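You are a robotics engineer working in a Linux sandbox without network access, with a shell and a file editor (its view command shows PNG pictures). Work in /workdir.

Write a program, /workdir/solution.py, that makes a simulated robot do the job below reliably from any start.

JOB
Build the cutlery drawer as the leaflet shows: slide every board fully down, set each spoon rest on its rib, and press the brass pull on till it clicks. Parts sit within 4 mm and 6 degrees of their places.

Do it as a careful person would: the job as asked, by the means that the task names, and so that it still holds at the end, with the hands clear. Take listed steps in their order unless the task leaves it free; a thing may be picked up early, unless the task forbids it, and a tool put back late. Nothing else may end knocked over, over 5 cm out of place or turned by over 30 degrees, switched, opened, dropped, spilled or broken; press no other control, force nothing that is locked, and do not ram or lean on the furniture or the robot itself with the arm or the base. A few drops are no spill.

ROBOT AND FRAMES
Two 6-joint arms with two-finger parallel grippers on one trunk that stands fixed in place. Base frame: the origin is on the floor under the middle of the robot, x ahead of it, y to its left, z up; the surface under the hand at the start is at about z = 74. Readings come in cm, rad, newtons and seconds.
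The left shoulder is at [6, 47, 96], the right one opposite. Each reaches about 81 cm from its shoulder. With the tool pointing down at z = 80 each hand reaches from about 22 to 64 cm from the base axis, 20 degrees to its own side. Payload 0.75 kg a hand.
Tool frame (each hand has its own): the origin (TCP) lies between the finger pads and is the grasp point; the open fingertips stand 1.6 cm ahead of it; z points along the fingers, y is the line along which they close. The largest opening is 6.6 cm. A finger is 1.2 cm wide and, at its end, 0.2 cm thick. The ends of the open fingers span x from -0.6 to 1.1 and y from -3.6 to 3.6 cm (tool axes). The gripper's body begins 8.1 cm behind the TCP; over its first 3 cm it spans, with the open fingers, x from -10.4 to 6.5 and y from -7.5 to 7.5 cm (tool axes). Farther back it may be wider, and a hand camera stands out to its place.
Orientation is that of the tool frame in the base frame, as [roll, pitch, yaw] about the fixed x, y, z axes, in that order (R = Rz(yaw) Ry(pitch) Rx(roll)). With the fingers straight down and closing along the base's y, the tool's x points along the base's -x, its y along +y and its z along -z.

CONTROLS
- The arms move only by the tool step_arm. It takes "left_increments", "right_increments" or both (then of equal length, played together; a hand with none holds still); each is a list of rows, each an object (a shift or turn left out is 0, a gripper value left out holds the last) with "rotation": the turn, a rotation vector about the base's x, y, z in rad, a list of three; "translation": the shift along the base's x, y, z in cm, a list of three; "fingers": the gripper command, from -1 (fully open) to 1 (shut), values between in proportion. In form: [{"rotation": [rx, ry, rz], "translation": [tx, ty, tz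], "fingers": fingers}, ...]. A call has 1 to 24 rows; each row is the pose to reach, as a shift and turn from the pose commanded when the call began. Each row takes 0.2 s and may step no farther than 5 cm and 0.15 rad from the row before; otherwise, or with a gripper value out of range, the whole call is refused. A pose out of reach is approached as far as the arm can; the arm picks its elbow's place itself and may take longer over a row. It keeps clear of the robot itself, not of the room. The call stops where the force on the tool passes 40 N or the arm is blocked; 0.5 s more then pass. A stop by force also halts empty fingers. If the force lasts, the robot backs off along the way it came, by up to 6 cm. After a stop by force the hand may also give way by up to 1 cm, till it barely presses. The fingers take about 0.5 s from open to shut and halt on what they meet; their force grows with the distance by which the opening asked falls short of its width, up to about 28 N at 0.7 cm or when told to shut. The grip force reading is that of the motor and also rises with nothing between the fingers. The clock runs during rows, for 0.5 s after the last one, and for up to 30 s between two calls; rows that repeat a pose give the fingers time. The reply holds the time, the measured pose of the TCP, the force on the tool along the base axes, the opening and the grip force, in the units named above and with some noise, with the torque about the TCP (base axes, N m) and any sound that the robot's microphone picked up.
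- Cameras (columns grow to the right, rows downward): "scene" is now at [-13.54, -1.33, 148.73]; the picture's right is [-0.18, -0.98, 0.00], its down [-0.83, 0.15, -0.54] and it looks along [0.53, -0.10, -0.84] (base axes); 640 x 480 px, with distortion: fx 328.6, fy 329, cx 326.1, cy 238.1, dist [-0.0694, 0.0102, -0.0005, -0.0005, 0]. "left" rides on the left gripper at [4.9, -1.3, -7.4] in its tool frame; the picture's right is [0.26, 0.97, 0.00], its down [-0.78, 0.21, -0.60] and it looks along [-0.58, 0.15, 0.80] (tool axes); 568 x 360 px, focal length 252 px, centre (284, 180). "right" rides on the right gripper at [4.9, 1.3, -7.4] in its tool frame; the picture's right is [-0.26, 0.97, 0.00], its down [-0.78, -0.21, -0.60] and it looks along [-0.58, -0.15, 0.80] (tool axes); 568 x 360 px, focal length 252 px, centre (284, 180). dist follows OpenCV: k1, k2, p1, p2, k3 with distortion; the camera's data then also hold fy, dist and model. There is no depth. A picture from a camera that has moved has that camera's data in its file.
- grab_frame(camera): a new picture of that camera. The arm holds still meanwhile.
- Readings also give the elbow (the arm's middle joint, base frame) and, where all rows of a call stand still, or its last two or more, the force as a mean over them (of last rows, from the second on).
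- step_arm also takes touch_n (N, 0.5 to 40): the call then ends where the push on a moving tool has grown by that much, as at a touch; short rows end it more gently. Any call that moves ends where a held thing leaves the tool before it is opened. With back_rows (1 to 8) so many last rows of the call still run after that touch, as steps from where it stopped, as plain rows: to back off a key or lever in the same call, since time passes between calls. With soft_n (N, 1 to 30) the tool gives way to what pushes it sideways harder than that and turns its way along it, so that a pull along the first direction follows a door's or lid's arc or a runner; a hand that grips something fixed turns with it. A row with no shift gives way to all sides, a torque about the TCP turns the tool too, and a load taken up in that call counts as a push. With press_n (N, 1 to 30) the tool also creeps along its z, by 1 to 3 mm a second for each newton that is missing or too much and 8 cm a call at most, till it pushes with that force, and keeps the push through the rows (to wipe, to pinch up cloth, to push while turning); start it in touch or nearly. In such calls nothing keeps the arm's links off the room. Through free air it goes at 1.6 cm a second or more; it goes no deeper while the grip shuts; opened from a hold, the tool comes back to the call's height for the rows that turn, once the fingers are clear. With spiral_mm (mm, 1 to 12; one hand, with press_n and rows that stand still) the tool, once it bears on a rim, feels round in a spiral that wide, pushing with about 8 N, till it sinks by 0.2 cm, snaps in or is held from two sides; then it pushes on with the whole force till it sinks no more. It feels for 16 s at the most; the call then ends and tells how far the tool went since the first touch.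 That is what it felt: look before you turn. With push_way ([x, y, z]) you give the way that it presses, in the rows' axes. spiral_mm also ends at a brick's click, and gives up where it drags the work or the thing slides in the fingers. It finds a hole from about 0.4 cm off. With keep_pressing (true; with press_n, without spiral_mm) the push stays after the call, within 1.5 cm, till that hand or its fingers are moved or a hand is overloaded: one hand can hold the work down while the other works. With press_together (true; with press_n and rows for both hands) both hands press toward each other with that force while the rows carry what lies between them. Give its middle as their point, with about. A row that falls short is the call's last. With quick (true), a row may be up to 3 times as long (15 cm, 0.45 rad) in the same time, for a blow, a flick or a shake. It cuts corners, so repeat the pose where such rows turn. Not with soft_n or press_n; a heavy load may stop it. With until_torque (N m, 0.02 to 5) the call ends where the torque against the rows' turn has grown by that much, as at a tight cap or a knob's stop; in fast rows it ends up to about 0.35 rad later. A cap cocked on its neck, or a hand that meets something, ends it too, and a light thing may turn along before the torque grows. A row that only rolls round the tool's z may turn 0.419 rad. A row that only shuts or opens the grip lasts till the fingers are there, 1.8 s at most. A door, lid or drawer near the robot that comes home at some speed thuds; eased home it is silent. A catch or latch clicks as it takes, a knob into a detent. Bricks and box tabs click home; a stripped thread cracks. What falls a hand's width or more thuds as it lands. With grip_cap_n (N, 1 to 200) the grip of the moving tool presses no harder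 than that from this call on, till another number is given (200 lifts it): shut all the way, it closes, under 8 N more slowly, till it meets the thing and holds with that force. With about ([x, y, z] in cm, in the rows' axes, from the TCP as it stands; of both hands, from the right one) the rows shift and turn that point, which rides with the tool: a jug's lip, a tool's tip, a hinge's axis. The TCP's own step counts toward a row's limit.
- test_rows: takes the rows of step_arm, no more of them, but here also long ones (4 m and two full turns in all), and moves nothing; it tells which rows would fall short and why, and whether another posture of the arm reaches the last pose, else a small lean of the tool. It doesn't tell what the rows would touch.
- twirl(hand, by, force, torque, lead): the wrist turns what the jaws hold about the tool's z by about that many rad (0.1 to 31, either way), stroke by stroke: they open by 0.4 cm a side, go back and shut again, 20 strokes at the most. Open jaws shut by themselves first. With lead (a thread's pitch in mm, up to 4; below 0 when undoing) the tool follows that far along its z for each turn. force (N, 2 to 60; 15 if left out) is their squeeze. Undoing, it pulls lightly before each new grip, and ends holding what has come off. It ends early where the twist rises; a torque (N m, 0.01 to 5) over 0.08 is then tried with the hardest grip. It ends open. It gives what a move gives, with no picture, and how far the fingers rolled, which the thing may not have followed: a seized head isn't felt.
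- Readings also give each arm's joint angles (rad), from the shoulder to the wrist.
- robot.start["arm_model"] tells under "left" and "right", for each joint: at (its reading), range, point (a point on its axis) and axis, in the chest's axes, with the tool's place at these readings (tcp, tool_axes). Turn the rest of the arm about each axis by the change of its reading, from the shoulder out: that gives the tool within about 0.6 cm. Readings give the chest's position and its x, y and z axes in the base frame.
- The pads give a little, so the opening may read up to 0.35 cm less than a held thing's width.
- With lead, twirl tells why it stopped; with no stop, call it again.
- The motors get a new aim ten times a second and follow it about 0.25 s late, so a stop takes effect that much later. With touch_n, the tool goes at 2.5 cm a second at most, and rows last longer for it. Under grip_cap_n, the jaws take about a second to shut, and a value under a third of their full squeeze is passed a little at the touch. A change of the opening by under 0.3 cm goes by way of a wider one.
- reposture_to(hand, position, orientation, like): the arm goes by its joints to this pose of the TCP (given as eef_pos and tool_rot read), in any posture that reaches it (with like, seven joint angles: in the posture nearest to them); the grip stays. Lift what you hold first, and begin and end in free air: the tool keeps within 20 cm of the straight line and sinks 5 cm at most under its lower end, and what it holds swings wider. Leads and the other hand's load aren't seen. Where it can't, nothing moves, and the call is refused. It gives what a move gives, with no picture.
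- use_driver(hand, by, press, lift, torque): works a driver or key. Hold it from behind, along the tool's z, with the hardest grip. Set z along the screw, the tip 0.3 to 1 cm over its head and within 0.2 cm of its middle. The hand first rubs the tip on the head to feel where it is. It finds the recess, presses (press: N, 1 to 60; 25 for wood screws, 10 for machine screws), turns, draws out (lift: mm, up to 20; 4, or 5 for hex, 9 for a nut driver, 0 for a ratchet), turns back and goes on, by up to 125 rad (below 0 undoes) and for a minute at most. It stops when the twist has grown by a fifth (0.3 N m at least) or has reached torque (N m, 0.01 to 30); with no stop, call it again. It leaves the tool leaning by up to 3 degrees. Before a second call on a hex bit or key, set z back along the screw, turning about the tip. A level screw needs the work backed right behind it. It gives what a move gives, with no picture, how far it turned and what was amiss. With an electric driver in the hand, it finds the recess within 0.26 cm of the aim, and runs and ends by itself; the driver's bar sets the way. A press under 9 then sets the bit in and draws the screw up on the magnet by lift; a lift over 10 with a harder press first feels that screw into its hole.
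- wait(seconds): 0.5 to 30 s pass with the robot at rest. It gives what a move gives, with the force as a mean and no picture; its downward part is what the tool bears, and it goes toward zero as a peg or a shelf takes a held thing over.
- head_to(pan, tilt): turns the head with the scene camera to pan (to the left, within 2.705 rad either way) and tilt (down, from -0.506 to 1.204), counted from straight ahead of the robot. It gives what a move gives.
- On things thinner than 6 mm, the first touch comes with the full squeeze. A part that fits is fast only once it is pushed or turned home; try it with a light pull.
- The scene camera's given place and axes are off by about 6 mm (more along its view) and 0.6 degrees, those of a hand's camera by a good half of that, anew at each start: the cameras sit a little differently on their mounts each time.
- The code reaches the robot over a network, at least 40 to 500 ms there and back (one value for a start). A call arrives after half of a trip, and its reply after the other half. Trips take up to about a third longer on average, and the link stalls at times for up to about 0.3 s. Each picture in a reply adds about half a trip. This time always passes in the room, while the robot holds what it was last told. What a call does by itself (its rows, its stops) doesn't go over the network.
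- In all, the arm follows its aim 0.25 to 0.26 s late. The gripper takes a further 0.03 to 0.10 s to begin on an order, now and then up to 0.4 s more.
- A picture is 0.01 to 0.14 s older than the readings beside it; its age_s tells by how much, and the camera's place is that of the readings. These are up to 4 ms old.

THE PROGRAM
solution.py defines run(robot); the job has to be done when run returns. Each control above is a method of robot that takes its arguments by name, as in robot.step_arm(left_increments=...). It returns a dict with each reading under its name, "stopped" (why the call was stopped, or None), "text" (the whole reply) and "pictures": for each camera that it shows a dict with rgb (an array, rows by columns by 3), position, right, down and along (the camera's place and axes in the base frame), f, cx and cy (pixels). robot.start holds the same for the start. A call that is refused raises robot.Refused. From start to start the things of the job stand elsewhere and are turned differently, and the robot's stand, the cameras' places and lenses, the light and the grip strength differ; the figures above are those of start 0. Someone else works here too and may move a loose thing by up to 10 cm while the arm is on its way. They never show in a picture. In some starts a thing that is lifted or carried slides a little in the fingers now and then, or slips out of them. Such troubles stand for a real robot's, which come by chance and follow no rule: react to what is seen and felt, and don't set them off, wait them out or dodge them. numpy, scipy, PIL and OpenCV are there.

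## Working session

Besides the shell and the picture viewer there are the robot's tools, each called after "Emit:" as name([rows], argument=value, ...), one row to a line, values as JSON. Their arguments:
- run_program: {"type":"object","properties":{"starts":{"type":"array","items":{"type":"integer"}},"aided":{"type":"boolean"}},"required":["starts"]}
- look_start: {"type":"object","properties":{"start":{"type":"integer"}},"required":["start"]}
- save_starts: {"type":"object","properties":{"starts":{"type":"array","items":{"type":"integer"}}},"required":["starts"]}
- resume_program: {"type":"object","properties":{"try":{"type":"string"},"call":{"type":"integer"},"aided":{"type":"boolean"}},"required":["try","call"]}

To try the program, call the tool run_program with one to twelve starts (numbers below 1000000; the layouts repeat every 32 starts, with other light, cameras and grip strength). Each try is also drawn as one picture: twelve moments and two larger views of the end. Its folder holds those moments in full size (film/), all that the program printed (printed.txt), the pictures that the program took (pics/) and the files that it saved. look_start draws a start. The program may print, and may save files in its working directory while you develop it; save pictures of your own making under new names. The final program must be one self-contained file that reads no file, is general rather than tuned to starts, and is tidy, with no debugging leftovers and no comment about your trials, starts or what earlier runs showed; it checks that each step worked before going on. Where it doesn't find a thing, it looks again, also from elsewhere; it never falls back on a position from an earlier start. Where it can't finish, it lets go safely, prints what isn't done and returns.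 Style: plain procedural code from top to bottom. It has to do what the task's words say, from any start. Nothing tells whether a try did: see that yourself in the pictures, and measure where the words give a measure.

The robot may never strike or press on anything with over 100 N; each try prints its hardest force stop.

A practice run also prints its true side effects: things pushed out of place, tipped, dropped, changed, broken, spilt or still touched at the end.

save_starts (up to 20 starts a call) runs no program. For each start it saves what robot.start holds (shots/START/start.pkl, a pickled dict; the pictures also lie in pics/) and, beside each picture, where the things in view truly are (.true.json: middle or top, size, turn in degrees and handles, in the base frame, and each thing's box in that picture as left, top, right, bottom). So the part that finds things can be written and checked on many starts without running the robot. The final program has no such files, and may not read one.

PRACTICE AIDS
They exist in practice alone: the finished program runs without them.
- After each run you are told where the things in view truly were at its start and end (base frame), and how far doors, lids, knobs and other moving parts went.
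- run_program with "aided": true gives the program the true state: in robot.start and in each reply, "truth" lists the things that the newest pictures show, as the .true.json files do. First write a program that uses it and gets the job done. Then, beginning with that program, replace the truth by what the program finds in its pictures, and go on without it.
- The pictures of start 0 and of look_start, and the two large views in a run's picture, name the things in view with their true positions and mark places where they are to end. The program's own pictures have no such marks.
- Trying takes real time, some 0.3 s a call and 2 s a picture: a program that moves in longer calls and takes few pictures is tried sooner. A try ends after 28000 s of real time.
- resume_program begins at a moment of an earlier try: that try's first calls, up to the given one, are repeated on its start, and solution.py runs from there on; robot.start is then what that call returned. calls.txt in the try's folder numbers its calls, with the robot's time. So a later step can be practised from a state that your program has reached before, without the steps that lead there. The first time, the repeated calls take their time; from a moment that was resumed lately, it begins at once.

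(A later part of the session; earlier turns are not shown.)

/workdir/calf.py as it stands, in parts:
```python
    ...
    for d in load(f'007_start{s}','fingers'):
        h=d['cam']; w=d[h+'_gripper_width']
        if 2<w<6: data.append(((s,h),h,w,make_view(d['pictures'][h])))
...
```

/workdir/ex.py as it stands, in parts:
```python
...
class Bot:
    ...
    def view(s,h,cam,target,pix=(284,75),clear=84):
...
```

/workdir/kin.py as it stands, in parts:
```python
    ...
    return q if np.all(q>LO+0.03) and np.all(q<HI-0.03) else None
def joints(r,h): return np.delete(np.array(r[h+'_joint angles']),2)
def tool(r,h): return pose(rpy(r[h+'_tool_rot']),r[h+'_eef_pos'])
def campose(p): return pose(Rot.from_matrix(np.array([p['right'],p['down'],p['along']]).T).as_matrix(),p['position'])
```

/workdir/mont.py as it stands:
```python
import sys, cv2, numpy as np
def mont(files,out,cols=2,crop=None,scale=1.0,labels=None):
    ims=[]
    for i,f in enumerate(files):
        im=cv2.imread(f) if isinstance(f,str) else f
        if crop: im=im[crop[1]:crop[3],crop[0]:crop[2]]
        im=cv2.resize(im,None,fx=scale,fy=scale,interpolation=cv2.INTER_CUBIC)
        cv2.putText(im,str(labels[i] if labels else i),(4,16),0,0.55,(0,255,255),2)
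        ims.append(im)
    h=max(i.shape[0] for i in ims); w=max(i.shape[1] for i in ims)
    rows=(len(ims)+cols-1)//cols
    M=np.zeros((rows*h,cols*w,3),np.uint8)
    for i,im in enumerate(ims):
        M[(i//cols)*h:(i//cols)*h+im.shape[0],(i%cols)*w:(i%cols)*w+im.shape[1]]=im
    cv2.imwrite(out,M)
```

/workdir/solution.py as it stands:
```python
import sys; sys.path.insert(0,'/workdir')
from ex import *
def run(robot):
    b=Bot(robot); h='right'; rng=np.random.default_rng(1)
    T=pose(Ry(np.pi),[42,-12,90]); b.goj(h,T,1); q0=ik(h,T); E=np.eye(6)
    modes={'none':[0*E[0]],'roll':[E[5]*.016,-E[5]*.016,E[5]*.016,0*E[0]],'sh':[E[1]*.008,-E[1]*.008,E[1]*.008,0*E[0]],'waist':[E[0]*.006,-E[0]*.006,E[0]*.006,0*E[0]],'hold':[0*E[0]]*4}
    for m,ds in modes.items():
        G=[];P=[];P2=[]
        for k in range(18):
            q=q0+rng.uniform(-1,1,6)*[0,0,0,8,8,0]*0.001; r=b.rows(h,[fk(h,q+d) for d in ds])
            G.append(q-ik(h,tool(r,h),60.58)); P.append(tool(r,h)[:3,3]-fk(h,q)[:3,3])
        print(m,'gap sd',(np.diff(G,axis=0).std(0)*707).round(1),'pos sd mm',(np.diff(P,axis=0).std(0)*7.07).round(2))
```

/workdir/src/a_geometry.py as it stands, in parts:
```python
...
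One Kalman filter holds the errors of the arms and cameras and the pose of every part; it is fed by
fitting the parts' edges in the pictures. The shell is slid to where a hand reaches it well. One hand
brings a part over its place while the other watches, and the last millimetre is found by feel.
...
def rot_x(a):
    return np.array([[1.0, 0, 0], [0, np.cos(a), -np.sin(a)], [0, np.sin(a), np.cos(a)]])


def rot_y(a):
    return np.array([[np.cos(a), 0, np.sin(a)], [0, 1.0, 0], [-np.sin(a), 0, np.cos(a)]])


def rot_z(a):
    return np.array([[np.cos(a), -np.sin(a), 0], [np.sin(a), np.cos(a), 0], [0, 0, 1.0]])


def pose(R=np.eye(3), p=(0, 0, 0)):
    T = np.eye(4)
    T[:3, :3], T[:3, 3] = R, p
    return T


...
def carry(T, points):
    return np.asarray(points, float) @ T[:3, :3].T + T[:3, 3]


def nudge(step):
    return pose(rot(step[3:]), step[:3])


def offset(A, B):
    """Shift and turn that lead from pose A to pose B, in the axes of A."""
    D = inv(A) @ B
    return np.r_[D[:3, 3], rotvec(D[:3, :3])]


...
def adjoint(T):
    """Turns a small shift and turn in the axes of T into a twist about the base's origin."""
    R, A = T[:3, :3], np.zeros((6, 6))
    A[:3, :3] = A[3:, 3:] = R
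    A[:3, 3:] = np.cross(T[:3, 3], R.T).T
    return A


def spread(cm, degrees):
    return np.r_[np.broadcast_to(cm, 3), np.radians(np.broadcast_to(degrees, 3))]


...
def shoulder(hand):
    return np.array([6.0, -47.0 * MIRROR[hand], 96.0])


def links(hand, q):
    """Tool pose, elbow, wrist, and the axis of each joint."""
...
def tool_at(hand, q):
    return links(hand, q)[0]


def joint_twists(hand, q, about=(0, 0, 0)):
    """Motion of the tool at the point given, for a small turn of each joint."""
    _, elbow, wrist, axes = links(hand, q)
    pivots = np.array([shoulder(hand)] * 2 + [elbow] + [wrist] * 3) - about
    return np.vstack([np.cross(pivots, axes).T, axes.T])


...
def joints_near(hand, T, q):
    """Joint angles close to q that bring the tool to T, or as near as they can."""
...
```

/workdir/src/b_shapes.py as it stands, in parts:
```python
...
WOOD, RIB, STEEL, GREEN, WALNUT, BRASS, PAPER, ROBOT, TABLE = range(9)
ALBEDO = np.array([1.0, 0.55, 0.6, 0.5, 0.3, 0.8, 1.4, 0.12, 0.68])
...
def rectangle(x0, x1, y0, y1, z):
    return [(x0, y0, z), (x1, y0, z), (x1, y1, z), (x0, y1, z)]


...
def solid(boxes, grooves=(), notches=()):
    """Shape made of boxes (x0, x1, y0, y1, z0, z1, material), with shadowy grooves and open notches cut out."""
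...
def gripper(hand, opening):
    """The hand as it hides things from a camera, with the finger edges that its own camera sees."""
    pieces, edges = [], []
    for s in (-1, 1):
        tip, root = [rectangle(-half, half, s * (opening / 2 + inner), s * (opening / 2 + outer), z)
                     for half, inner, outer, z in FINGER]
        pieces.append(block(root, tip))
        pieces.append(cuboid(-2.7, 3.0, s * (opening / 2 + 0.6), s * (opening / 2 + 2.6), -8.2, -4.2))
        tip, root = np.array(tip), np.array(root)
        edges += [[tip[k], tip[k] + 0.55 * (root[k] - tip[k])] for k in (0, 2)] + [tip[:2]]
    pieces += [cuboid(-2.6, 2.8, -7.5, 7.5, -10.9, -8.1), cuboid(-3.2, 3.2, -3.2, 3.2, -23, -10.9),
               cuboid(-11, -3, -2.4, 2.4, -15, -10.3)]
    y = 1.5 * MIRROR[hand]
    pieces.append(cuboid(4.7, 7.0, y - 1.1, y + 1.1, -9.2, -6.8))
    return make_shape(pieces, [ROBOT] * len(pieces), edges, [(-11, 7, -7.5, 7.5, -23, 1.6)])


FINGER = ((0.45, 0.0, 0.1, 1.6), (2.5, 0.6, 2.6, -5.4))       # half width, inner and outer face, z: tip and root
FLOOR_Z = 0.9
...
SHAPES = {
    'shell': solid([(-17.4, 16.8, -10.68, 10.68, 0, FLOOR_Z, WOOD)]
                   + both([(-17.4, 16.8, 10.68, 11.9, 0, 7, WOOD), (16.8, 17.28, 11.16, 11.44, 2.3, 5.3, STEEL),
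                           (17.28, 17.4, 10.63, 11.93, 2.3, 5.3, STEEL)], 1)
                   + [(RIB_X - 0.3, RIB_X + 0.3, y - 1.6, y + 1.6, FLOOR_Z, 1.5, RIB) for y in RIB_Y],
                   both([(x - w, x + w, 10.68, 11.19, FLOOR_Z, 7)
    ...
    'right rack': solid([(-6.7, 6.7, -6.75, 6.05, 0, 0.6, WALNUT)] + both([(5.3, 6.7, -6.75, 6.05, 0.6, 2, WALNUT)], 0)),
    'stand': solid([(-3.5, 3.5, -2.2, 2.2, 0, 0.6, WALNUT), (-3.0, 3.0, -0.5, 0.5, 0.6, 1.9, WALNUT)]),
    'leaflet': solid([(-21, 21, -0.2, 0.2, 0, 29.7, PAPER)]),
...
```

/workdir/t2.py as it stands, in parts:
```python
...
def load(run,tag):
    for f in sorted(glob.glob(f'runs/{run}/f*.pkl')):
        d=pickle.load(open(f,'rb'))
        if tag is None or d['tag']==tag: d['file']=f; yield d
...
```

View /workdir/v/a.png

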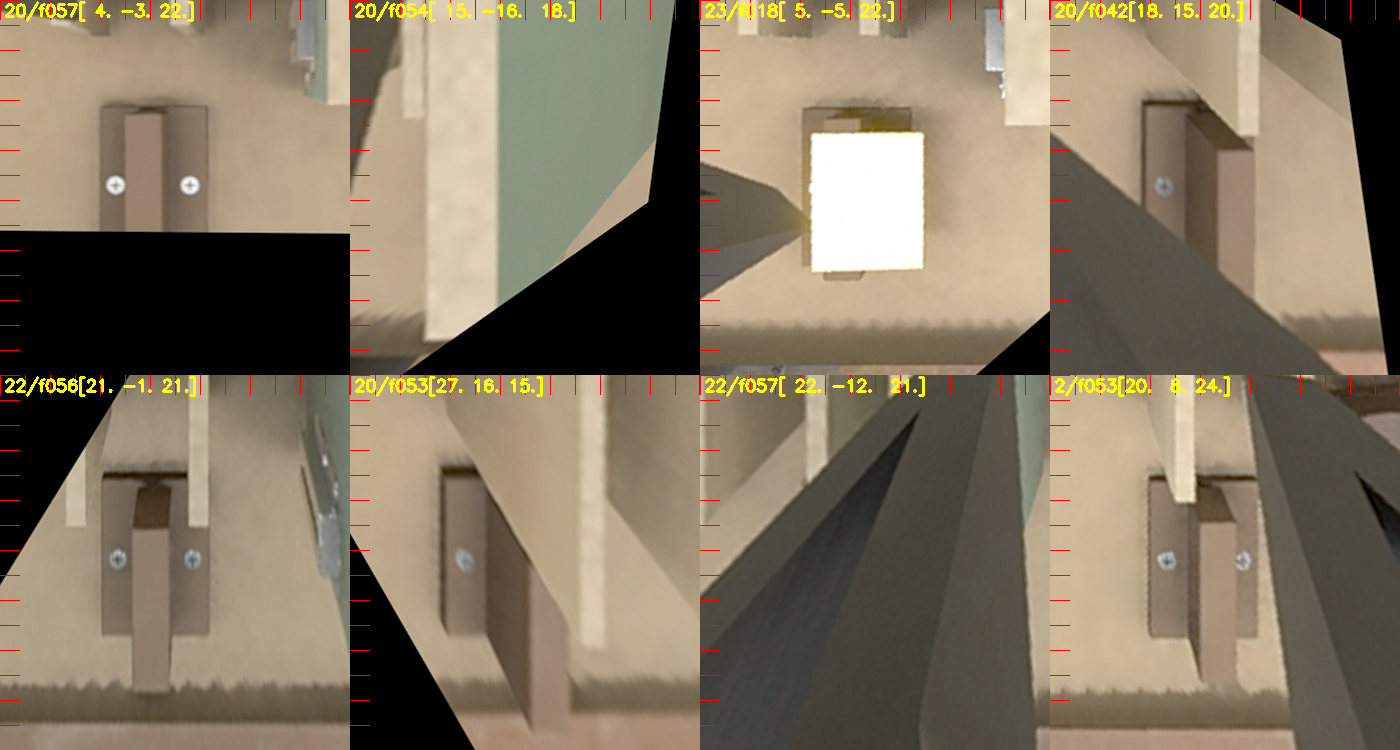

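```bash
cd /workdir && python - <<'E'
import re
s=open('src/b_shapes.py').read()
s=s.replace("solid([(-3.5, 3.5, -2.2, 2.2, 0, 0.6, WALNUT), (-3.0, 3.0, -0.5, 0.5, 0.6, 1.9, WALNUT)])","solid([(-3.2, 3.2, -2.15, 2.15, 0, 0.4, WALNUT), (-3.0, 3.0, -0.5, 0.85, 0.4, 2.3, WALNUT)])")
open('src/b_shapes.py','w').write(s)
import pickle
d=pickle.load(open('runs/011_start1/f001.pkl','rb')); print(d['text']); print({k:v for k,v in d['pictures']['right'].items() if k!='rgb'})
d=pickle.load(open('shots/3/start.pkl','rb')); print(list(d)); print({k:v for k,v in d['pictures']['scene'].items() if k!='rgb'})
E
cat > src/c_estimate.py <<'E'
# ------------------------------------------------------------------ the estimate
# A frame has a pose T in its parent (None: the base) and six entries in the filter for that pose's error.

def add_frame(parent, T, sigma, kind=None):
    size = len(W.cov)
    W.cov = np.pad(W.cov, (0, 6))
    W.cov[size:, size:] = np.diag(np.square(sigma))
    frame = SimpleNamespace(parent=parent, T=T, at=slice(size, size + 6), arm=None, kind=kind, shape=SHAPES.get(kind))
    W.frames.append(frame)
    return frame


def place(frame):
    if frame is None:
        return np.eye(4)
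    if frame.arm:
        return tool_at(frame.arm, true_joints(frame.arm))
    return place(frame.parent) @ frame.T


def place_in(frame, reference):
    return inv(place(reference)) @ place(frame)


def true_joints(hand):
    return W.q[hand] + W.arm[hand].T


def twist(frame):
    """How the frame moves with each entry of the filter."""
    if frame is None:
        return np.zeros((6, len(W.cov)))
    motion = twist(frame.parent)
    motion[:, frame.at] += joint_twists(frame.arm, true_joints(frame.arm)) if frame.arm else adjoint(place(frame))
    return motion


def twist_in(frame, reference):
    return np.linalg.solve(adjoint(place(frame)), twist(frame) - twist(reference))


def doubt(frame, reference):
    """Standard deviations of the frame's pose as seen from the reference, in its own axes."""
    J = twist_in(frame, reference)
    return np.sqrt(np.diag(J @ W.cov @ J.T))


def correct(step):
    for frame in W.frames:
        frame.T = frame.T + step[frame.at] if frame.arm else frame.T @ nudge(step[frame.at])


def snapshot():
    return W.cov.copy(), [(frame, frame.parent, frame.T) for frame in W.frames]


def restore(state):
    W.cov, W.frames = state[0].copy(), [frame for frame, _, _ in state[1]]
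    for frame, parent, T in state[1]:
        frame.parent, frame.T = parent, T


def loosen(frame, sigma, upright=False):
    """Allows that the frame has moved, by sigma in its own axes or (upright) in those of the base."""
    turn = np.kron(np.eye(2), place(frame)[:3, :3].T if upright else np.eye(3))
    W.cov[frame.at, frame.at] += turn @ np.diag(np.square(sigma)) @ turn.T


def put(frame, parent, T, sigma, upright=False):
    """Forgets what was known of the frame's pose."""
    frame.parent, frame.T = parent, T
    W.cov[frame.at], W.cov[:, frame.at] = 0, 0
    loosen(frame, np.asarray(sigma) + 1e-5, upright)


def attach(frame, parent):
    change = np.eye(len(W.cov))
    change[frame.at] = twist_in(frame, parent)
    W.cov = change @ W.cov @ change.T
    frame.T, frame.parent = place_in(frame, parent), parent
    loosen(frame, np.full(6, 1e-4))


def constrain(frame, reference, T, sigma):
    """Takes in that the frame lies at T in the reference, within sigma."""
    J = twist_in(frame, reference)
    gain = np.linalg.solve(J @ W.cov @ J.T + np.diag(np.square(sigma)), J @ W.cov).T
    W.cov = W.cov - gain @ J @ W.cov
    correct(gain @ offset(place_in(frame, reference), T))


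def read(reply):
    """Takes in the readings of a reply. What the joints' offsets don't explain of a hand's pose fades as it moves."""
    W.reply = reply
    for hand in HANDS:
        roll, pitch, yaw = reply[hand + '_tool_rot']
        T = pose(rot_z(yaw) @ rot_y(pitch) @ rot_x(roll), reply[hand + '_eef_pos'])
        q = joints_near(hand, T, np.delete(reply[hand + '_joint angles'], 2))
        moved = np.linalg.norm(q - W.q.get(hand, q))
        kept, slack = np.exp(-moved / 0.5 - min(moved, 0.02)), W.hand[hand]
        slack.T = nudge(offset(np.eye(4), slack.T) * kept)
        W.cov[slack.at] *= kept
        W.cov[:, slack.at] *= kept
        loosen(slack, SLACK * np.sqrt(1.003 - kept ** 2))
        W.q[hand], W.opening[hand] = q, max(reply[hand + '_gripper_width'], 0.0)


def camera_pose(picture):
    left, _, right = np.linalg.svd(np.array([picture['right'], picture['down'], picture['along']], float).T)
    return pose(left @ right, picture['position'])


def begin(robot):
    start = robot.start
    vars(W).clear()
    vars(W).update(robot=robot, cov=np.zeros((0, 0)), frames=[], things=[], q={}, opening={}, arm={}, hand={},
                   camera={}, lens={}, held={}, aim={}, sag={}, random=np.random.default_rng(0))
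    for hand in HANDS:
        W.arm[hand] = add_frame(None, np.zeros(6), np.array([10, 15, 20, 22, 33, 30]) / 1000)
        W.arm[hand].arm = hand
        W.hand[hand] = add_frame(W.arm[hand], np.eye(4), SLACK)
        W.held[hand], W.sag[hand] = None, np.zeros(6)
    read(start)
    for hand in HANDS:
        W.aim[hand] = tool_at(hand, W.q[hand])
        mount = inv(W.aim[hand]) @ camera_pose(start['pictures'][hand])
        W.camera[hand] = add_frame(W.hand[hand], mount, spread(0.25, 0.3))
    W.camera['scene'] = add_frame(None, camera_pose(start['pictures']['scene']), spread((0.5, 0.5, 0.9), 0.5))
    for name, picture in start['pictures'].items():
        K = np.array([[picture['f'], 0, picture['cx'] - 0.5], [0, picture.get('fy', picture['f']), picture['cy'] - 0.5],
                      [0, 0, 1.0]])
        W.lens[name] = SimpleNamespace(K=K, size=picture['rgb'].shape[1::-1], dist=picture.get('dist'))


SLACK = spread(0.12, 0.25)


E
cat > src/d_vision.py <<'E'
# ------------------------------------------------------------------ seeing

PLATE = solid([(-40, 18.0, -65, 65, 0, 83.5, ROBOT)])          # what the arms stand on
LIMB = solid([(-3.4, 3.4, -3.4, 3.4, -3, 33, ROBOT)])


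def along(start, end):
    z = (end - start) / np.linalg.norm(end - start)
    x = np.cross(z, UP + 1e-3)
    x /= np.linalg.norm(x)
    return pose(np.array([x, np.cross(z, x), z]).T, start)


def arm_bodies(hand, q, opening):
    T, elbow, wrist, _ = links(hand, q)
    key = hand, round(opening, 2)
    if key not in GRIPPERS:
        GRIPPERS[key] = gripper(*key)
    return [(W.hand[hand], GRIPPERS[key], T @ W.hand[hand].T), (None, LIMB, along(elbow, wrist)),
            (None, LIMB, along(shoulder(hand), elbow))]


GRIPPERS = {}


def bodies():
    """Frame, shape and pose of all that a camera may see."""
    every = [(thing, thing.shape, place(thing)) for thing in W.things] + [(None, PLATE, np.eye(4))]
    for hand in HANDS:
        every += arm_bodies(hand, true_joints(hand), W.opening[hand])
    return every


def hit_pieces(pieces, origin, rays):
    """Where and through which plane each ray enters each convex piece."""
    ahead = pieces[:, :, 3] - pieces[:, :, :3] @ origin.astype(np.float32)
    near = np.full((len(rays), len(pieces)), -1e9, np.float32)
    far, side = -near, np.zeros(near.shape, np.int8)
    for k in range(6):
        slope = rays @ pieces[:, k, :3].T
        slope[np.abs(slope) < 1e-9] = 1e-9
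        t = ahead[:, k] / slope
        later = (slope < 0) & (t > near)
        near, side[later] = np.where(later, t, near), k
        far = np.where(slope < 0, far, np.minimum(far, t))
    return np.where((near < far) & (near > 1.0), near, np.inf), side


def cast(scene, origin, rays):
    """For each ray the distance, material and likely brightness of what it meets, and which body that is."""
    distance = np.where(rays[:, 2] < -1e-3, (TABLE_Z - origin[2]) / np.minimum(rays[:, 2], -1e-3), 1e4) + 3
    material, light, who = np.full(len(rays), TABLE), np.full(len(rays), ALBEDO[TABLE]), np.full(len(rays), -1)
    for n, (_, shape, T) in enumerate(scene):
        o, d = (origin - T[:3, 3]) @ T[:3, :3], (rays @ T[:3, :3] + 1e-9).astype(np.float32)
        ta, tb = (shape.low - o) / d, (shape.high - o) / d
        near, far = np.minimum(ta, tb).max(1), np.maximum(ta, tb).min(1)
        i = np.flatnonzero((near < far) & (far > 0) & (near < distance))
        if not len(i):
            continue
        t, side = hit_pieces(shape.pieces, o, d[i])
        row, piece = np.arange(len(i)), t.argmin(1)
        nearer = t[row, piece] < distance[i]
        i, row, piece = i[nearer], row[nearer], piece[nearer]
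        normal, stuff = shape.pieces[piece, side[row, piece], :3], shape.materials[piece]
        stuff = np.where((stuff == GREEN) & (np.abs(normal[:, 1]) < 0.5), WOOD, stuff)
        outside = (o + d[i] * t[row, piece, None] + 0.02 * normal)[:, None]
        deep = ((outside > shape.grooves[:, :, 0]) & (outside < shape.grooves[:, :, 1])).all(2).any(1)
        distance[i], material[i], who[i] = t[row, piece], stuff, n
        light[i] = ALBEDO[stuff] * np.where(deep, 0.4, 0.7 + 0.3 * np.clip(normal @ T[2, :3], 0, 1))
    return distance, material, light, who


def make_view(name, rgb):
    lens = W.lens[name]
    if lens.dist is not None:
        maps = cv2.initUndistortRectifyMap(lens.K, np.array(lens.dist, float), None, lens.K, lens.size, cv2.CV_32FC1)
        rgb = cv2.remap(rgb, *maps, cv2.INTER_CUBIC)
    return SimpleNamespace(name=name, K=lens.K, size=lens.size, T=place(W.camera[name]),
                           image=cv2.GaussianBlur(rgb.astype(np.float32), (0, 0), 0.6))


def take_view(name):
    return make_view(name, W.robot.grab_frame(camera=name)['pictures'][name]['rgb'])


def project(view, points):
    c = (points - view.T[:3, 3]) @ view.T[:3, :3]
    return c[..., :2] / np.maximum(c[..., 2:], 0.1) * view.K[[0, 1], [0, 1]] + view.K[:2, 2], c


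def pixel_rays(view, uv):
    d = np.c_[(uv - view.K[:2, 2]) / view.K[[0, 1], [0, 1]], np.ones(len(uv))] @ view.T[:3, :3].T
    return d / np.linalg.norm(d, axis=1, keepdims=True)


def edge_samples(view, scene, wanted, gap):
    """Visible points on the edges of the wanted frames' bodies, with the contrast expected across them."""
    chosen = [n for n, body in enumerate(scene) if any(body[0] is frame for frame in wanted)]
    edges = np.concatenate([carry(scene[n][2], scene[n][1].edges) for n in chosen])
    owner = np.concatenate([[n] * len(scene[n][1].edges) for n in chosen])
    (width, height), K, eye = view.size, view.K, view.T[:3, 3]
    c = project(view, edges)[1]
    first, last = np.zeros(len(edges)), np.ones(len(edges))
    for border in ([K[0, 0], 0, K[0, 2] - 3], [-K[0, 0], 0, width - 4 - K[0, 2]],
                   [0, K[1, 1], K[1, 2] - 3], [0, -K[1, 1], height - 4 - K[1, 2]]):
        a, b = c[:, 0] @ border, c[:, 1] @ border
        t = a / np.where(np.abs(a - b) < 1e-9, 1e-9, a - b)
        first = np.where(a < 0, np.maximum(first, np.where(b < 0, 2, t)), first)
        last = np.where((b < 0) & (a >= 0), np.minimum(last, t), last)
    k = np.flatnonzero(last > first)
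    ends = edges[k, :1] + np.c_[first[k], last[k]][:, :, None] * (edges[k, 1:] - edges[k, :1])
    uv, c = project(view, ends)
    span = uv[:, 1] - uv[:, 0]
    length = np.linalg.norm(span, axis=1)
    count = np.where(length > 3, np.maximum(1, (length - 2) // gap), 0).astype(int)
    e = np.repeat(np.arange(len(k)), count)
    s = (np.arange(len(e)) - np.repeat(np.cumsum(count) - count, count) + 0.5) / count[e]
    in_space = s / c[e, 1, 2] / (s / c[e, 1, 2] + (1 - s) / c[e, 0, 2])
    points, uv = ends[e, 0] + in_space[:, None] * (ends[e, 1] - ends[e, 0]), uv[e, 0] + s[:, None] * span[e]
    far = np.linalg.norm(points - eye, axis=1)
    i = np.flatnonzero(cast(scene, eye, pixel_rays(view, uv))[0] > far - 0.03)
    e, tangent = e[i], span[e[i]] / length[e[i], None]
    normal, body = tangent[:, ::-1] * [-1, 1], owner[k[e]]
    beside = cast(scene, eye, pixel_rays(view, np.vstack([uv[i] - 1.5 * normal, uv[i] + 1.5 * normal])))
    distance, material, light, who = [x.reshape(2, -1) for x in beside]
    sign = np.where(np.isin(material, (STEEL, BRASS)).any(0), 0, np.log(light[1] / light[0]))
    keep = ((distance > far[i] - 0.6) | (who == body)).all(0) & ~((material == ROBOT) & (who != body)).any(0)
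    samples = dict(points=points[i], uv=uv[i], normal=normal, tangent=tangent, body=body, edge=k[e], sign=sign,
                   half=np.minimum(gap, length[e] / count[e] - 1) / 2, material=material.T, far=far[i])
    return SimpleNamespace(**{name: values[keep] for name, values in samples.items()})


def edge_profiles(view, S, reach):
    """Strength of the edges met at each pixel step along each sample's normal, and their place between pixels."""
    line = S.uv[:, None] + np.arange(-reach - 2, reach + 3)[:, None] * S.normal[:, None]
    colour = 0
    for k in (-0.75, -0.25, 0.25, 0.75):
        at = (line + (k * S.half[:, None] * S.tangent)[:, None]).astype(np.float32)
        colour = colour + cv2.remap(view.image, at[..., 0], at[..., 1], cv2.INTER_LINEAR, None, cv2.BORDER_REPLICATE) / 4
    slope, grey = (colour[:, 2:] - colour[:, :-2]) / 2, colour.mean(2)
    size = np.sqrt((slope ** 2).mean(2))
    before, middle, after = size[:, :-2], size[:, 1:-1], size[:, 2:]
    peak = (middle >= after) & (middle > before)
    between = np.where(peak, (after - before) / (2 * np.maximum(2 * middle - after - before, 1e-6)), 0)
    contrast = 3 * middle / ((grey[:, 4:] + grey[:, :-4]) / 2 + 15)
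    agrees = np.sign(slope[:, 1:-1].mean(2)) * S.sign[:, None]
    worth = np.where(np.abs(S.sign)[:, None] < 0.15, 0.6, np.where(agrees > 0, 1, np.where(agrees > -0.3, 0.4, 0.05)))
    return np.where(peak, worth * contrast ** 2 / (contrast ** 2 + 0.01), 0), between


def attraction(strength, between, width):
    """For each half-pixel place on each normal: the score there, and the place of the edge that draws it."""
    steps = strength.shape[1]
    best = np.argsort(-strength, 1)[:, :max(3, steps // 4)]
    heights = np.take_along_axis(strength, best, 1).astype(np.float32)
    peaks = (best + np.take_along_axis(between, best, 1)).astype(np.float32)
    x = np.arange(2 * steps - 1, dtype=np.float32) / 2
    score = np.zeros((len(best), len(x)), np.float32)
    aim = np.zeros_like(score)
    for height, peak in zip(heights.T[:, :, None], peaks.T[:, :, None]):
        value = height / (1 + ((x - peak) / width) ** 2) ** 2
        aim, score = np.where(value > score, peak, aim), np.maximum(value, score)
    return score, aim - steps // 2


def sample_twists(view, S):
    """How far each sample moves along its normal (pixels) for a twist of its body."""
    c, n = project(view, S.points)[1], S.normal * view.K[[0, 1], [0, 1]]
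    g = np.c_[n / c[:, 2:], -(n * c[:, :2]).sum(1) / c[:, 2] ** 2] @ view.T[:3, :3].T
    return np.c_[g, np.cross(S.points, g)]


def sample_jacobian(view, scene, S):
    G, J, camera = sample_twists(view, S), np.zeros((len(S.uv), len(W.cov))), twist(W.camera[view.name])
    for n in np.unique(S.body):
        J[S.body == n] = G[S.body == n] @ (twist(scene[n][0]) - camera)
    return J


def sample_weights(view, S, scores):
    """The samples of one edge share most of their error."""
    together = np.bincount(S.edge, scores)[S.edge]
    return scores / (0.12 + together * (0.03 + (0.012 * view.K[0, 0] / S.far) ** 2))


def align(J, now, profiles, widths, tries):
    """Best of several robust fits; the unknowns are in standard deviations and now is how far they have moved."""
    size, reach, rows = J.shape[1], profiles[0].shape[1] // 2, np.arange(len(J))
    outer = (J[:, :, None] * J[:, None]).reshape(len(J), -1)
    X = W.random.normal(size=(tries, size)) * W.random.uniform(0.3, 1.4, (tries, 1)) - now
    X[0] = 0
    for width in widths:
        (score, aim), trust = attraction(*profiles, width), 1 / (1 + width ** 2)
        for _ in range(3):
            moved = X.astype(np.float32) @ J.T
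            at = np.clip(np.round(2 * (moved + reach)).astype(int), 0, 4 * reach)
            weight = score[rows, at] * (np.abs(moved) <= reach)
            curvature = trust * (weight @ outer).reshape(-1, size, size) + np.eye(size)
            pull = trust * (weight * (aim[rows, at] - moved)) @ J - now - X
            X = X + np.linalg.solve(curvature, pull[..., None])[..., 0]
        order = np.argsort(((X + now) ** 2).sum(1) - weight.sum(1))[:max(1, len(X) * 2 // 3)]
        X = X[order]
    return X[0]


def fit(view, wanted):
    """Corrects the estimate till the edges of the wanted frames lie on those in the picture.

    Returns for each of them the share of its edges that was found (None if too little of it is in view)."""
    root = np.linalg.cholesky((W.cov + W.cov.T) / 2 + 1e-11 * np.eye(len(W.cov)))
    moved, reach = np.zeros(len(root)), None
    for stage in ('coarse', 'medium', 'fine', 'last'):
        view.T, scene = place(W.camera[view.name]), bodies()
        S = edge_samples(view, scene, wanted, 4.0 if stage in ('fine', 'last') or len(wanted) < 2 else 7.0)
        if len(S.uv) < 6:
            return [None] * len(wanted)
        J = sample_jacobian(view, scene, S) @ root
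        if stage == 'last':
            break
        values, vectors = np.linalg.eigh(J.T @ J)
        basis = vectors[:, -int(np.clip((values > 0.05).sum(), 1, 18)):]
        if reach is None:
            reach = int(np.clip(3 * np.percentile(np.linalg.norm(J, axis=1), 90) + 2, 3, 45))
            tries = 1 if reach < 5 else 40 if reach < 12 else 150
        else:
            reach, tries = min(reach, 8 if stage == 'medium' else 4), 1
        widths = [w for w in (12, 8, 5, 3, 2, 1.3) if w <= max(reach / 2.5, 2)]
        step = align((J @ basis).astype(np.float32), basis.T @ moved, edge_profiles(view, S, reach), widths, tries)
        step = basis @ (step + basis.T @ moved) - moved
        correct(root @ step)
        moved += step
    score, aim = (table[:, 6] for table in attraction(*edge_profiles(view, S, 3), 1.3))
    weights = sample_weights(view, S, score * score.clip(0, 0.4) / 0.4)
    narrowed = np.linalg.inv(J.T @ (J * weights[:, None]) + np.eye(len(root)))
    step = narrowed @ (J.T @ (weights * aim) - moved)
    correct(root @ step)
    W.cov, view.T, view.surprise = root @ narrowed @ root.T, place(W.camera[view.name]), np.linalg.norm(moved + step)
    shares, expected = [], np.where(np.abs(S.sign) > 0.25, 1.0, np.where(S.sign == 0, 0.4, 0.25))
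    for frame in wanted:
        mine = np.isin(S.body, [n for n, body in enumerate(scene) if body[0] is frame])
        shares.append(score[mine].sum() / expected[mine].sum() if expected[mine].sum() > 4 else None)
    return shares


E
cat > mk.sh <<'E'
#!/bin/sh
cd /workdir; cat src/[a-y]_*.py > core.py
if [ "$1" = final ]; then cp core.py solution.py; else cat core.py src/dev.py > solution.py; fi
E
chmod +x mk.sh; cat > src/dev.py <<'E'


# ================================================================== DEV
import pickle, time, json, os, sys, traceback
np.set_printoptions(precision=2,suppress=True,linewidth=170)
def overlay(view,wanted=None,scale=2,gap=3):
    view.T=place(W.camera[view.name]); im=cv2.resize(np.clip(view.image[:,:,::-1],0,255).astype(np.uint8),None,fx=scale,fy=scale,interpolation=cv2.INTER_CUBIC)
    S=edge_samples(view,bodies(),wanted or (W.things+([W.hand[view.name]] if view.name in HANDS else [])),gap)
    if len(S.uv):
        ok=attraction(*edge_profiles(view,S,3),1.3)[0][:,6]>0.25
        for (u,v),o in zip(S.uv,ok): cv2.circle(im,(int(round(((u+.5)*scale-.5)*16)),int(round(((v+.5)*scale-.5)*16))),11,(0,255,0) if o else (0,0,255),-1,cv2.LINE_AA,4)
    return im
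E
./mk.sh; cat > tf.py <<'E'
from solution import *
import solution as so
from mont import mont
def start(s): return SimpleNamespace(start=pickle.load(open(f'shots/{s}/start.pkl','rb')))
if __name__=='__main__':
  ims=[]
  for s in (0,23):
    r=start(s); begin(r)
    for h in HANDS:
        v=make_view(h,r.start['pictures'][h]['rgb']); m0=W.camera[h].T.copy(); t=time.time()
        print(s,h,fit(v,[W.hand[h]]),W.camera[h].T[:3,3]-m0[:3,3],time.time()-t); ims.append(overlay(v,[W.hand[h]],1.4))
  mont(ims,'v/a.png',2)
E
rm -f v/a.png; python tf.py
```

```text
taken
{'position': array([ 23.21, -17.03, 102.23]), 'right': array([-0.9275,  0.2842,  0.2429]), 'down': array([ 0.155 , -0.2991,  0.9416]), 'along': array([0.3401, 0.911 , 0.2333]), 'f': 251.7, 'cx': 284.0, 'cy': 180.0, 'age_s': 0.085}
['stopped', 'text', 'time_s', 'left_eef_pos', 'left_tool_rot', 'left_force', 'left_moment', 'left_gripper_width', 'left_gripper_force', 'left_joint angles', 'left_elbow', 'right_eef_pos', 'right_tool_rot', 'right_force', 'right_moment', 'right_gripper_width', 'right_gripper_force', 'right_joint angles', 'right_elbow', 'chest position', 'chest axes', 'head pan, tilt', 'pictures', 'arm_model']
{'position': array([-12.89,  -0.5 , 149.43]), 'right': array([-0.0637, -0.998 ,  0.    ]), 'down': array([-0.7911,  0.0505, -0.6096]), 'along': array([ 0.6083, -0.0388, -0.7927]), 'f': 329.8, 'cx': 326.1, 'cy': 238.1, 'fy': 330.1, 'dist': array([-0.0694,  0.0102, -0.0005, -0.0005,  0.    ]), 'model': 'radial', 'age_s': 0.051}
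0 left [np.float64(0.5257877121623765)] [-0.42 -0.03  0.29] 0.05649828910827637
0 right [np.float64(0.6181482385706019)] [ 0.04 -0.01 -0.03] 0.04416990280151367
23 left [np.float64(0.5443751743861607)] [-0.09  0.18 -0.35] 0.051553964614868164
23 right [np.float64(0.5688885280064174)] [ 0.   -0.03 -0.13] 0.04443001747131348
```

View /workdir/v/a.png

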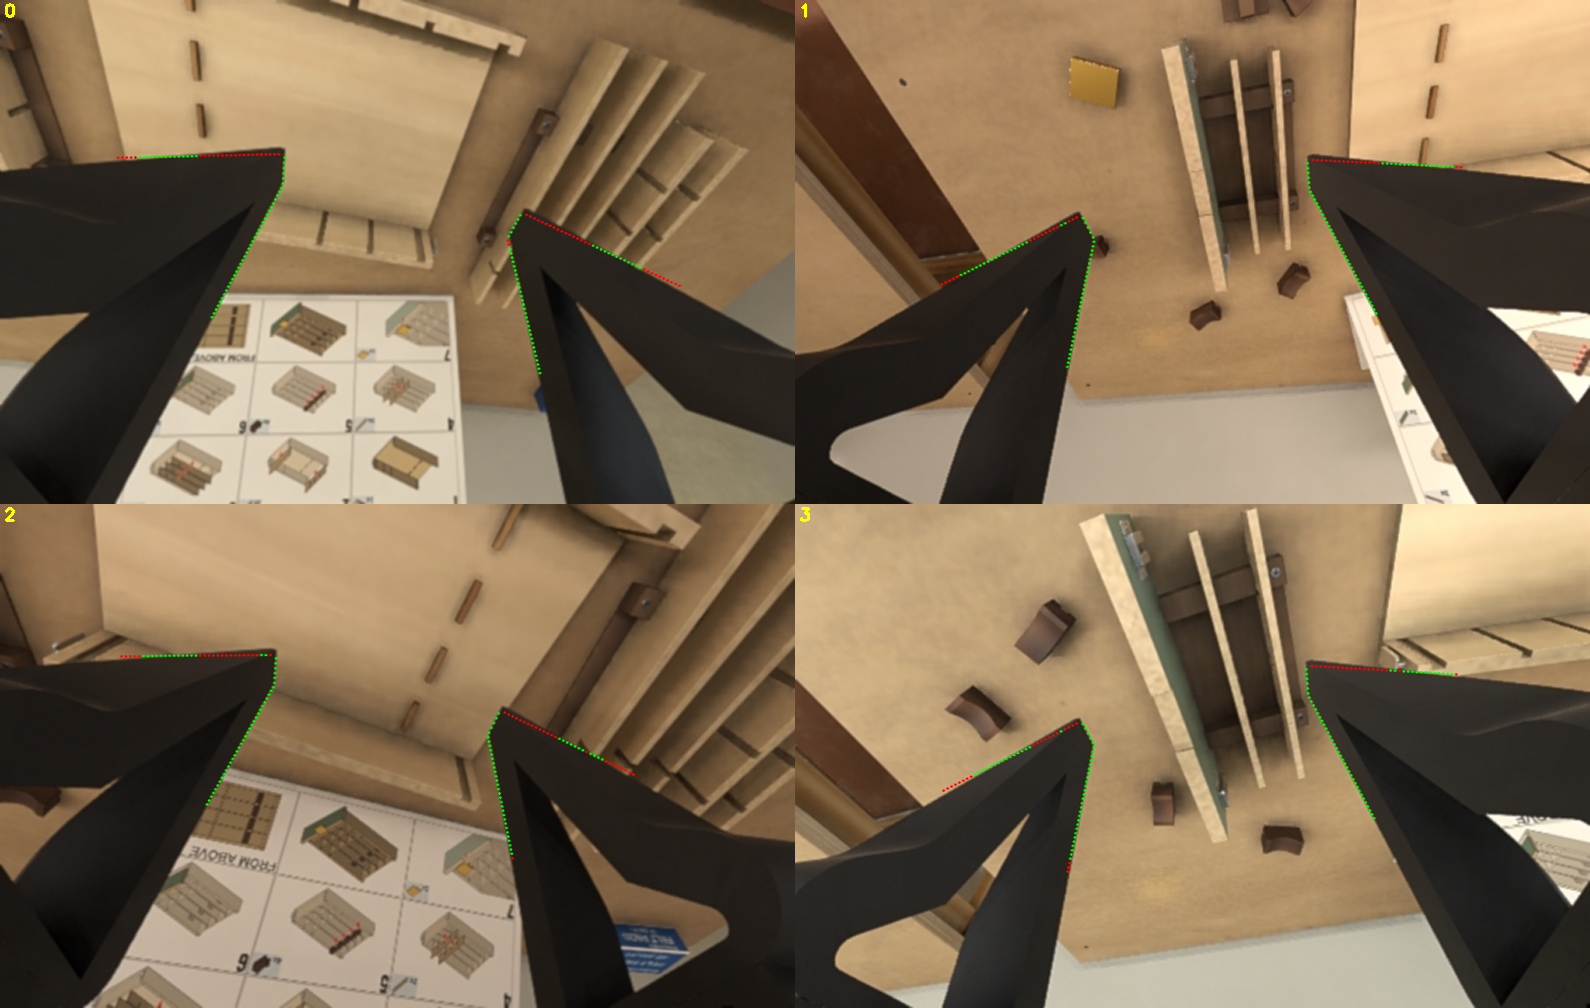

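```bash
cd /workdir && python - <<'E'
s=open('src/b_shapes.py').read()
s=s.replace("""rectangle(-half, half, s * (opening / 2 + inner), s * (opening / 2 + outer), z)
                     for half, inner, outer, z in FINGER]""","""rectangle(x0, x1, s * (opening / 2 + inner), s * (opening / 2 + outer), z)
                     for x0, x1, inner, outer, z in FINGER]""")
s=s.replace("FINGER = ((0.45, 0.0, 0.1, 1.6), (2.5, 0.6, 2.6, -5.4))       # half width, inner and outer face, z: tip and root","FINGER = ((-0.45, 0.45, 0.0, 0.1, 1.6), (-2.5, 2.5, 0.6, 2.6, -5.4))       # x, x, inner face, outer face, z of tip and root")
open('src/b_shapes.py','w').write(s)
E
./mk.sh; cat > tf2.py <<'E'
from tf import *
import glob
data=[]
for s in range(32):
    r=start(s); data+=[(s,h,6.6,r.start['pictures'][h]['rgb']) for h in HANDS]
for s in (2,20,22):
    for f in sorted(glob.glob(f'runs/007_start{s}/f*.pkl')):
        d=pickle.load(open(f,'rb'))
        if d['tag']=='fingers' and 1.5<d[d['cam']+'_gripper_width']<6: data.append((s,d['cam'],d[d['cam']+'_gripper_width'],d['pictures'][d['cam']]['rgb']))
p0=np.array(FINGER).ravel(); p=p0.copy(); sp=np.array([.05,.05,.03,.03,.03,.15,.15,.1,.25,.0001])
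def setp(p): so.FINGER=p.reshape(2,5); GRIPPERS.clear()
for it in range(4):
    A=np.diag(1/sp**2); b=-(p-p0)/sp**2; sh=[]; M=[]
    for s in range(32):
      begin(start(s))
      for h in HANDS:
        setp(p); m0=W.camera[h].T.copy(); mine=[d for d in data if d[:2]==(s,h)]; views=[]
        for _,_,w,rgb in mine:
            W.opening[h]=w; v=make_view(h,rgb); sh+=fit(v,[W.hand[h]]); views.append((w,v))
        x=offset(m0,W.camera[h].T); M.append(W.camera[h].T[:3,3]-m0[:3,3]); sm=spread(.25,.3); AA=np.zeros((16,16)); bb=np.zeros(16); AA[10:,10:]=np.diag(1/sm**2); bb[10:]=-x/sm**2
        for w,v in views:
            W.opening[h]=w; setp(p); v.T=place(W.camera[h]); sc=bodies(); S=edge_samples(v,sc,[W.hand[h]],4.0); G=sample_twists(v,S); H=place(W.hand[h])
            Jm=sample_jacobian(v,sc,S)[:,W.camera[h].at]; E=gripper(h,w).edges; P=carry(inv(H),S.points); e=E[S.edge]; t=np.linalg.norm(P-e[:,0],axis=1)/np.linalg.norm(e[:,1]-e[:,0],axis=1)
            Jp=[]
            for k in range(10):
                setp(p+1e-4*np.eye(10)[k]); d=(gripper(h,w).edges-E)[S.edge]/1e-4; d=d[:,0]*(1-t[:,None])+d[:,1]*t[:,None]; Jp.append((G[:,:3]*(d@H[:3,:3].T)).sum(1))
            wd=[3,2,1.3,1.3][it]; score,aim=(x[:,12] for x in attraction(*edge_profiles(v,S,6),wd)); wt=sample_weights(v,S,score); J=np.c_[np.array(Jp).T,Jm]
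            AA+=J.T@(J*wt[:,None]); bb+=J.T@(wt*aim)
        K=AA[:10,10:]@np.linalg.inv(AA[10:,10:]); A+=AA[:10,:10]-K@AA[10:,:10]; b+=bb[:10]-K@bb[10:]
    p=p+np.linalg.solve(A,b); M=np.array(M); print(np.round(p,3).tolist(),np.mean([x for x in sh if x]).round(3),np.min([x for x in sh if x]).round(2),M.mean(0),M.std(0))
print(M[46:48],M[40:42])
E
python tf2.py
```

```text
[-0.307, 0.624, 0.004, 0.213, 1.627, -2.704, 2.274, 0.657, 3.091, -5.4] 0.545 0.1 [-0.16  0.01 -0.04] [0.31 0.21 0.29]
[-0.305, 0.682, 0.004, 0.18, 1.627, -2.747, 2.135, 0.668, 3.192, -5.4] 0.805 0.11 [-0.08 -0.   -0.01] [0.32 0.22 0.32]
[-0.306, 0.686, 0.004, 0.179, 1.625, -2.745, 2.127, 0.666, 3.192, -5.4] 0.91 0.14 [-0.12 -0.   -0.03] [0.32 0.22 0.32]
[-0.306, 0.686, 0.004, 0.179, 1.625, -2.744, 2.127, 0.666, 3.192, -5.4] 0.91 0.15 [-0.12 -0.   -0.03] [0.32 0.22 0.32]
[[-0.03  0.17 -0.34]
 [ 0.04 -0.03 -0.08]] [[-0.47  0.39 -0.28]
 [ 0.06  0.08  0.1 ]]
```

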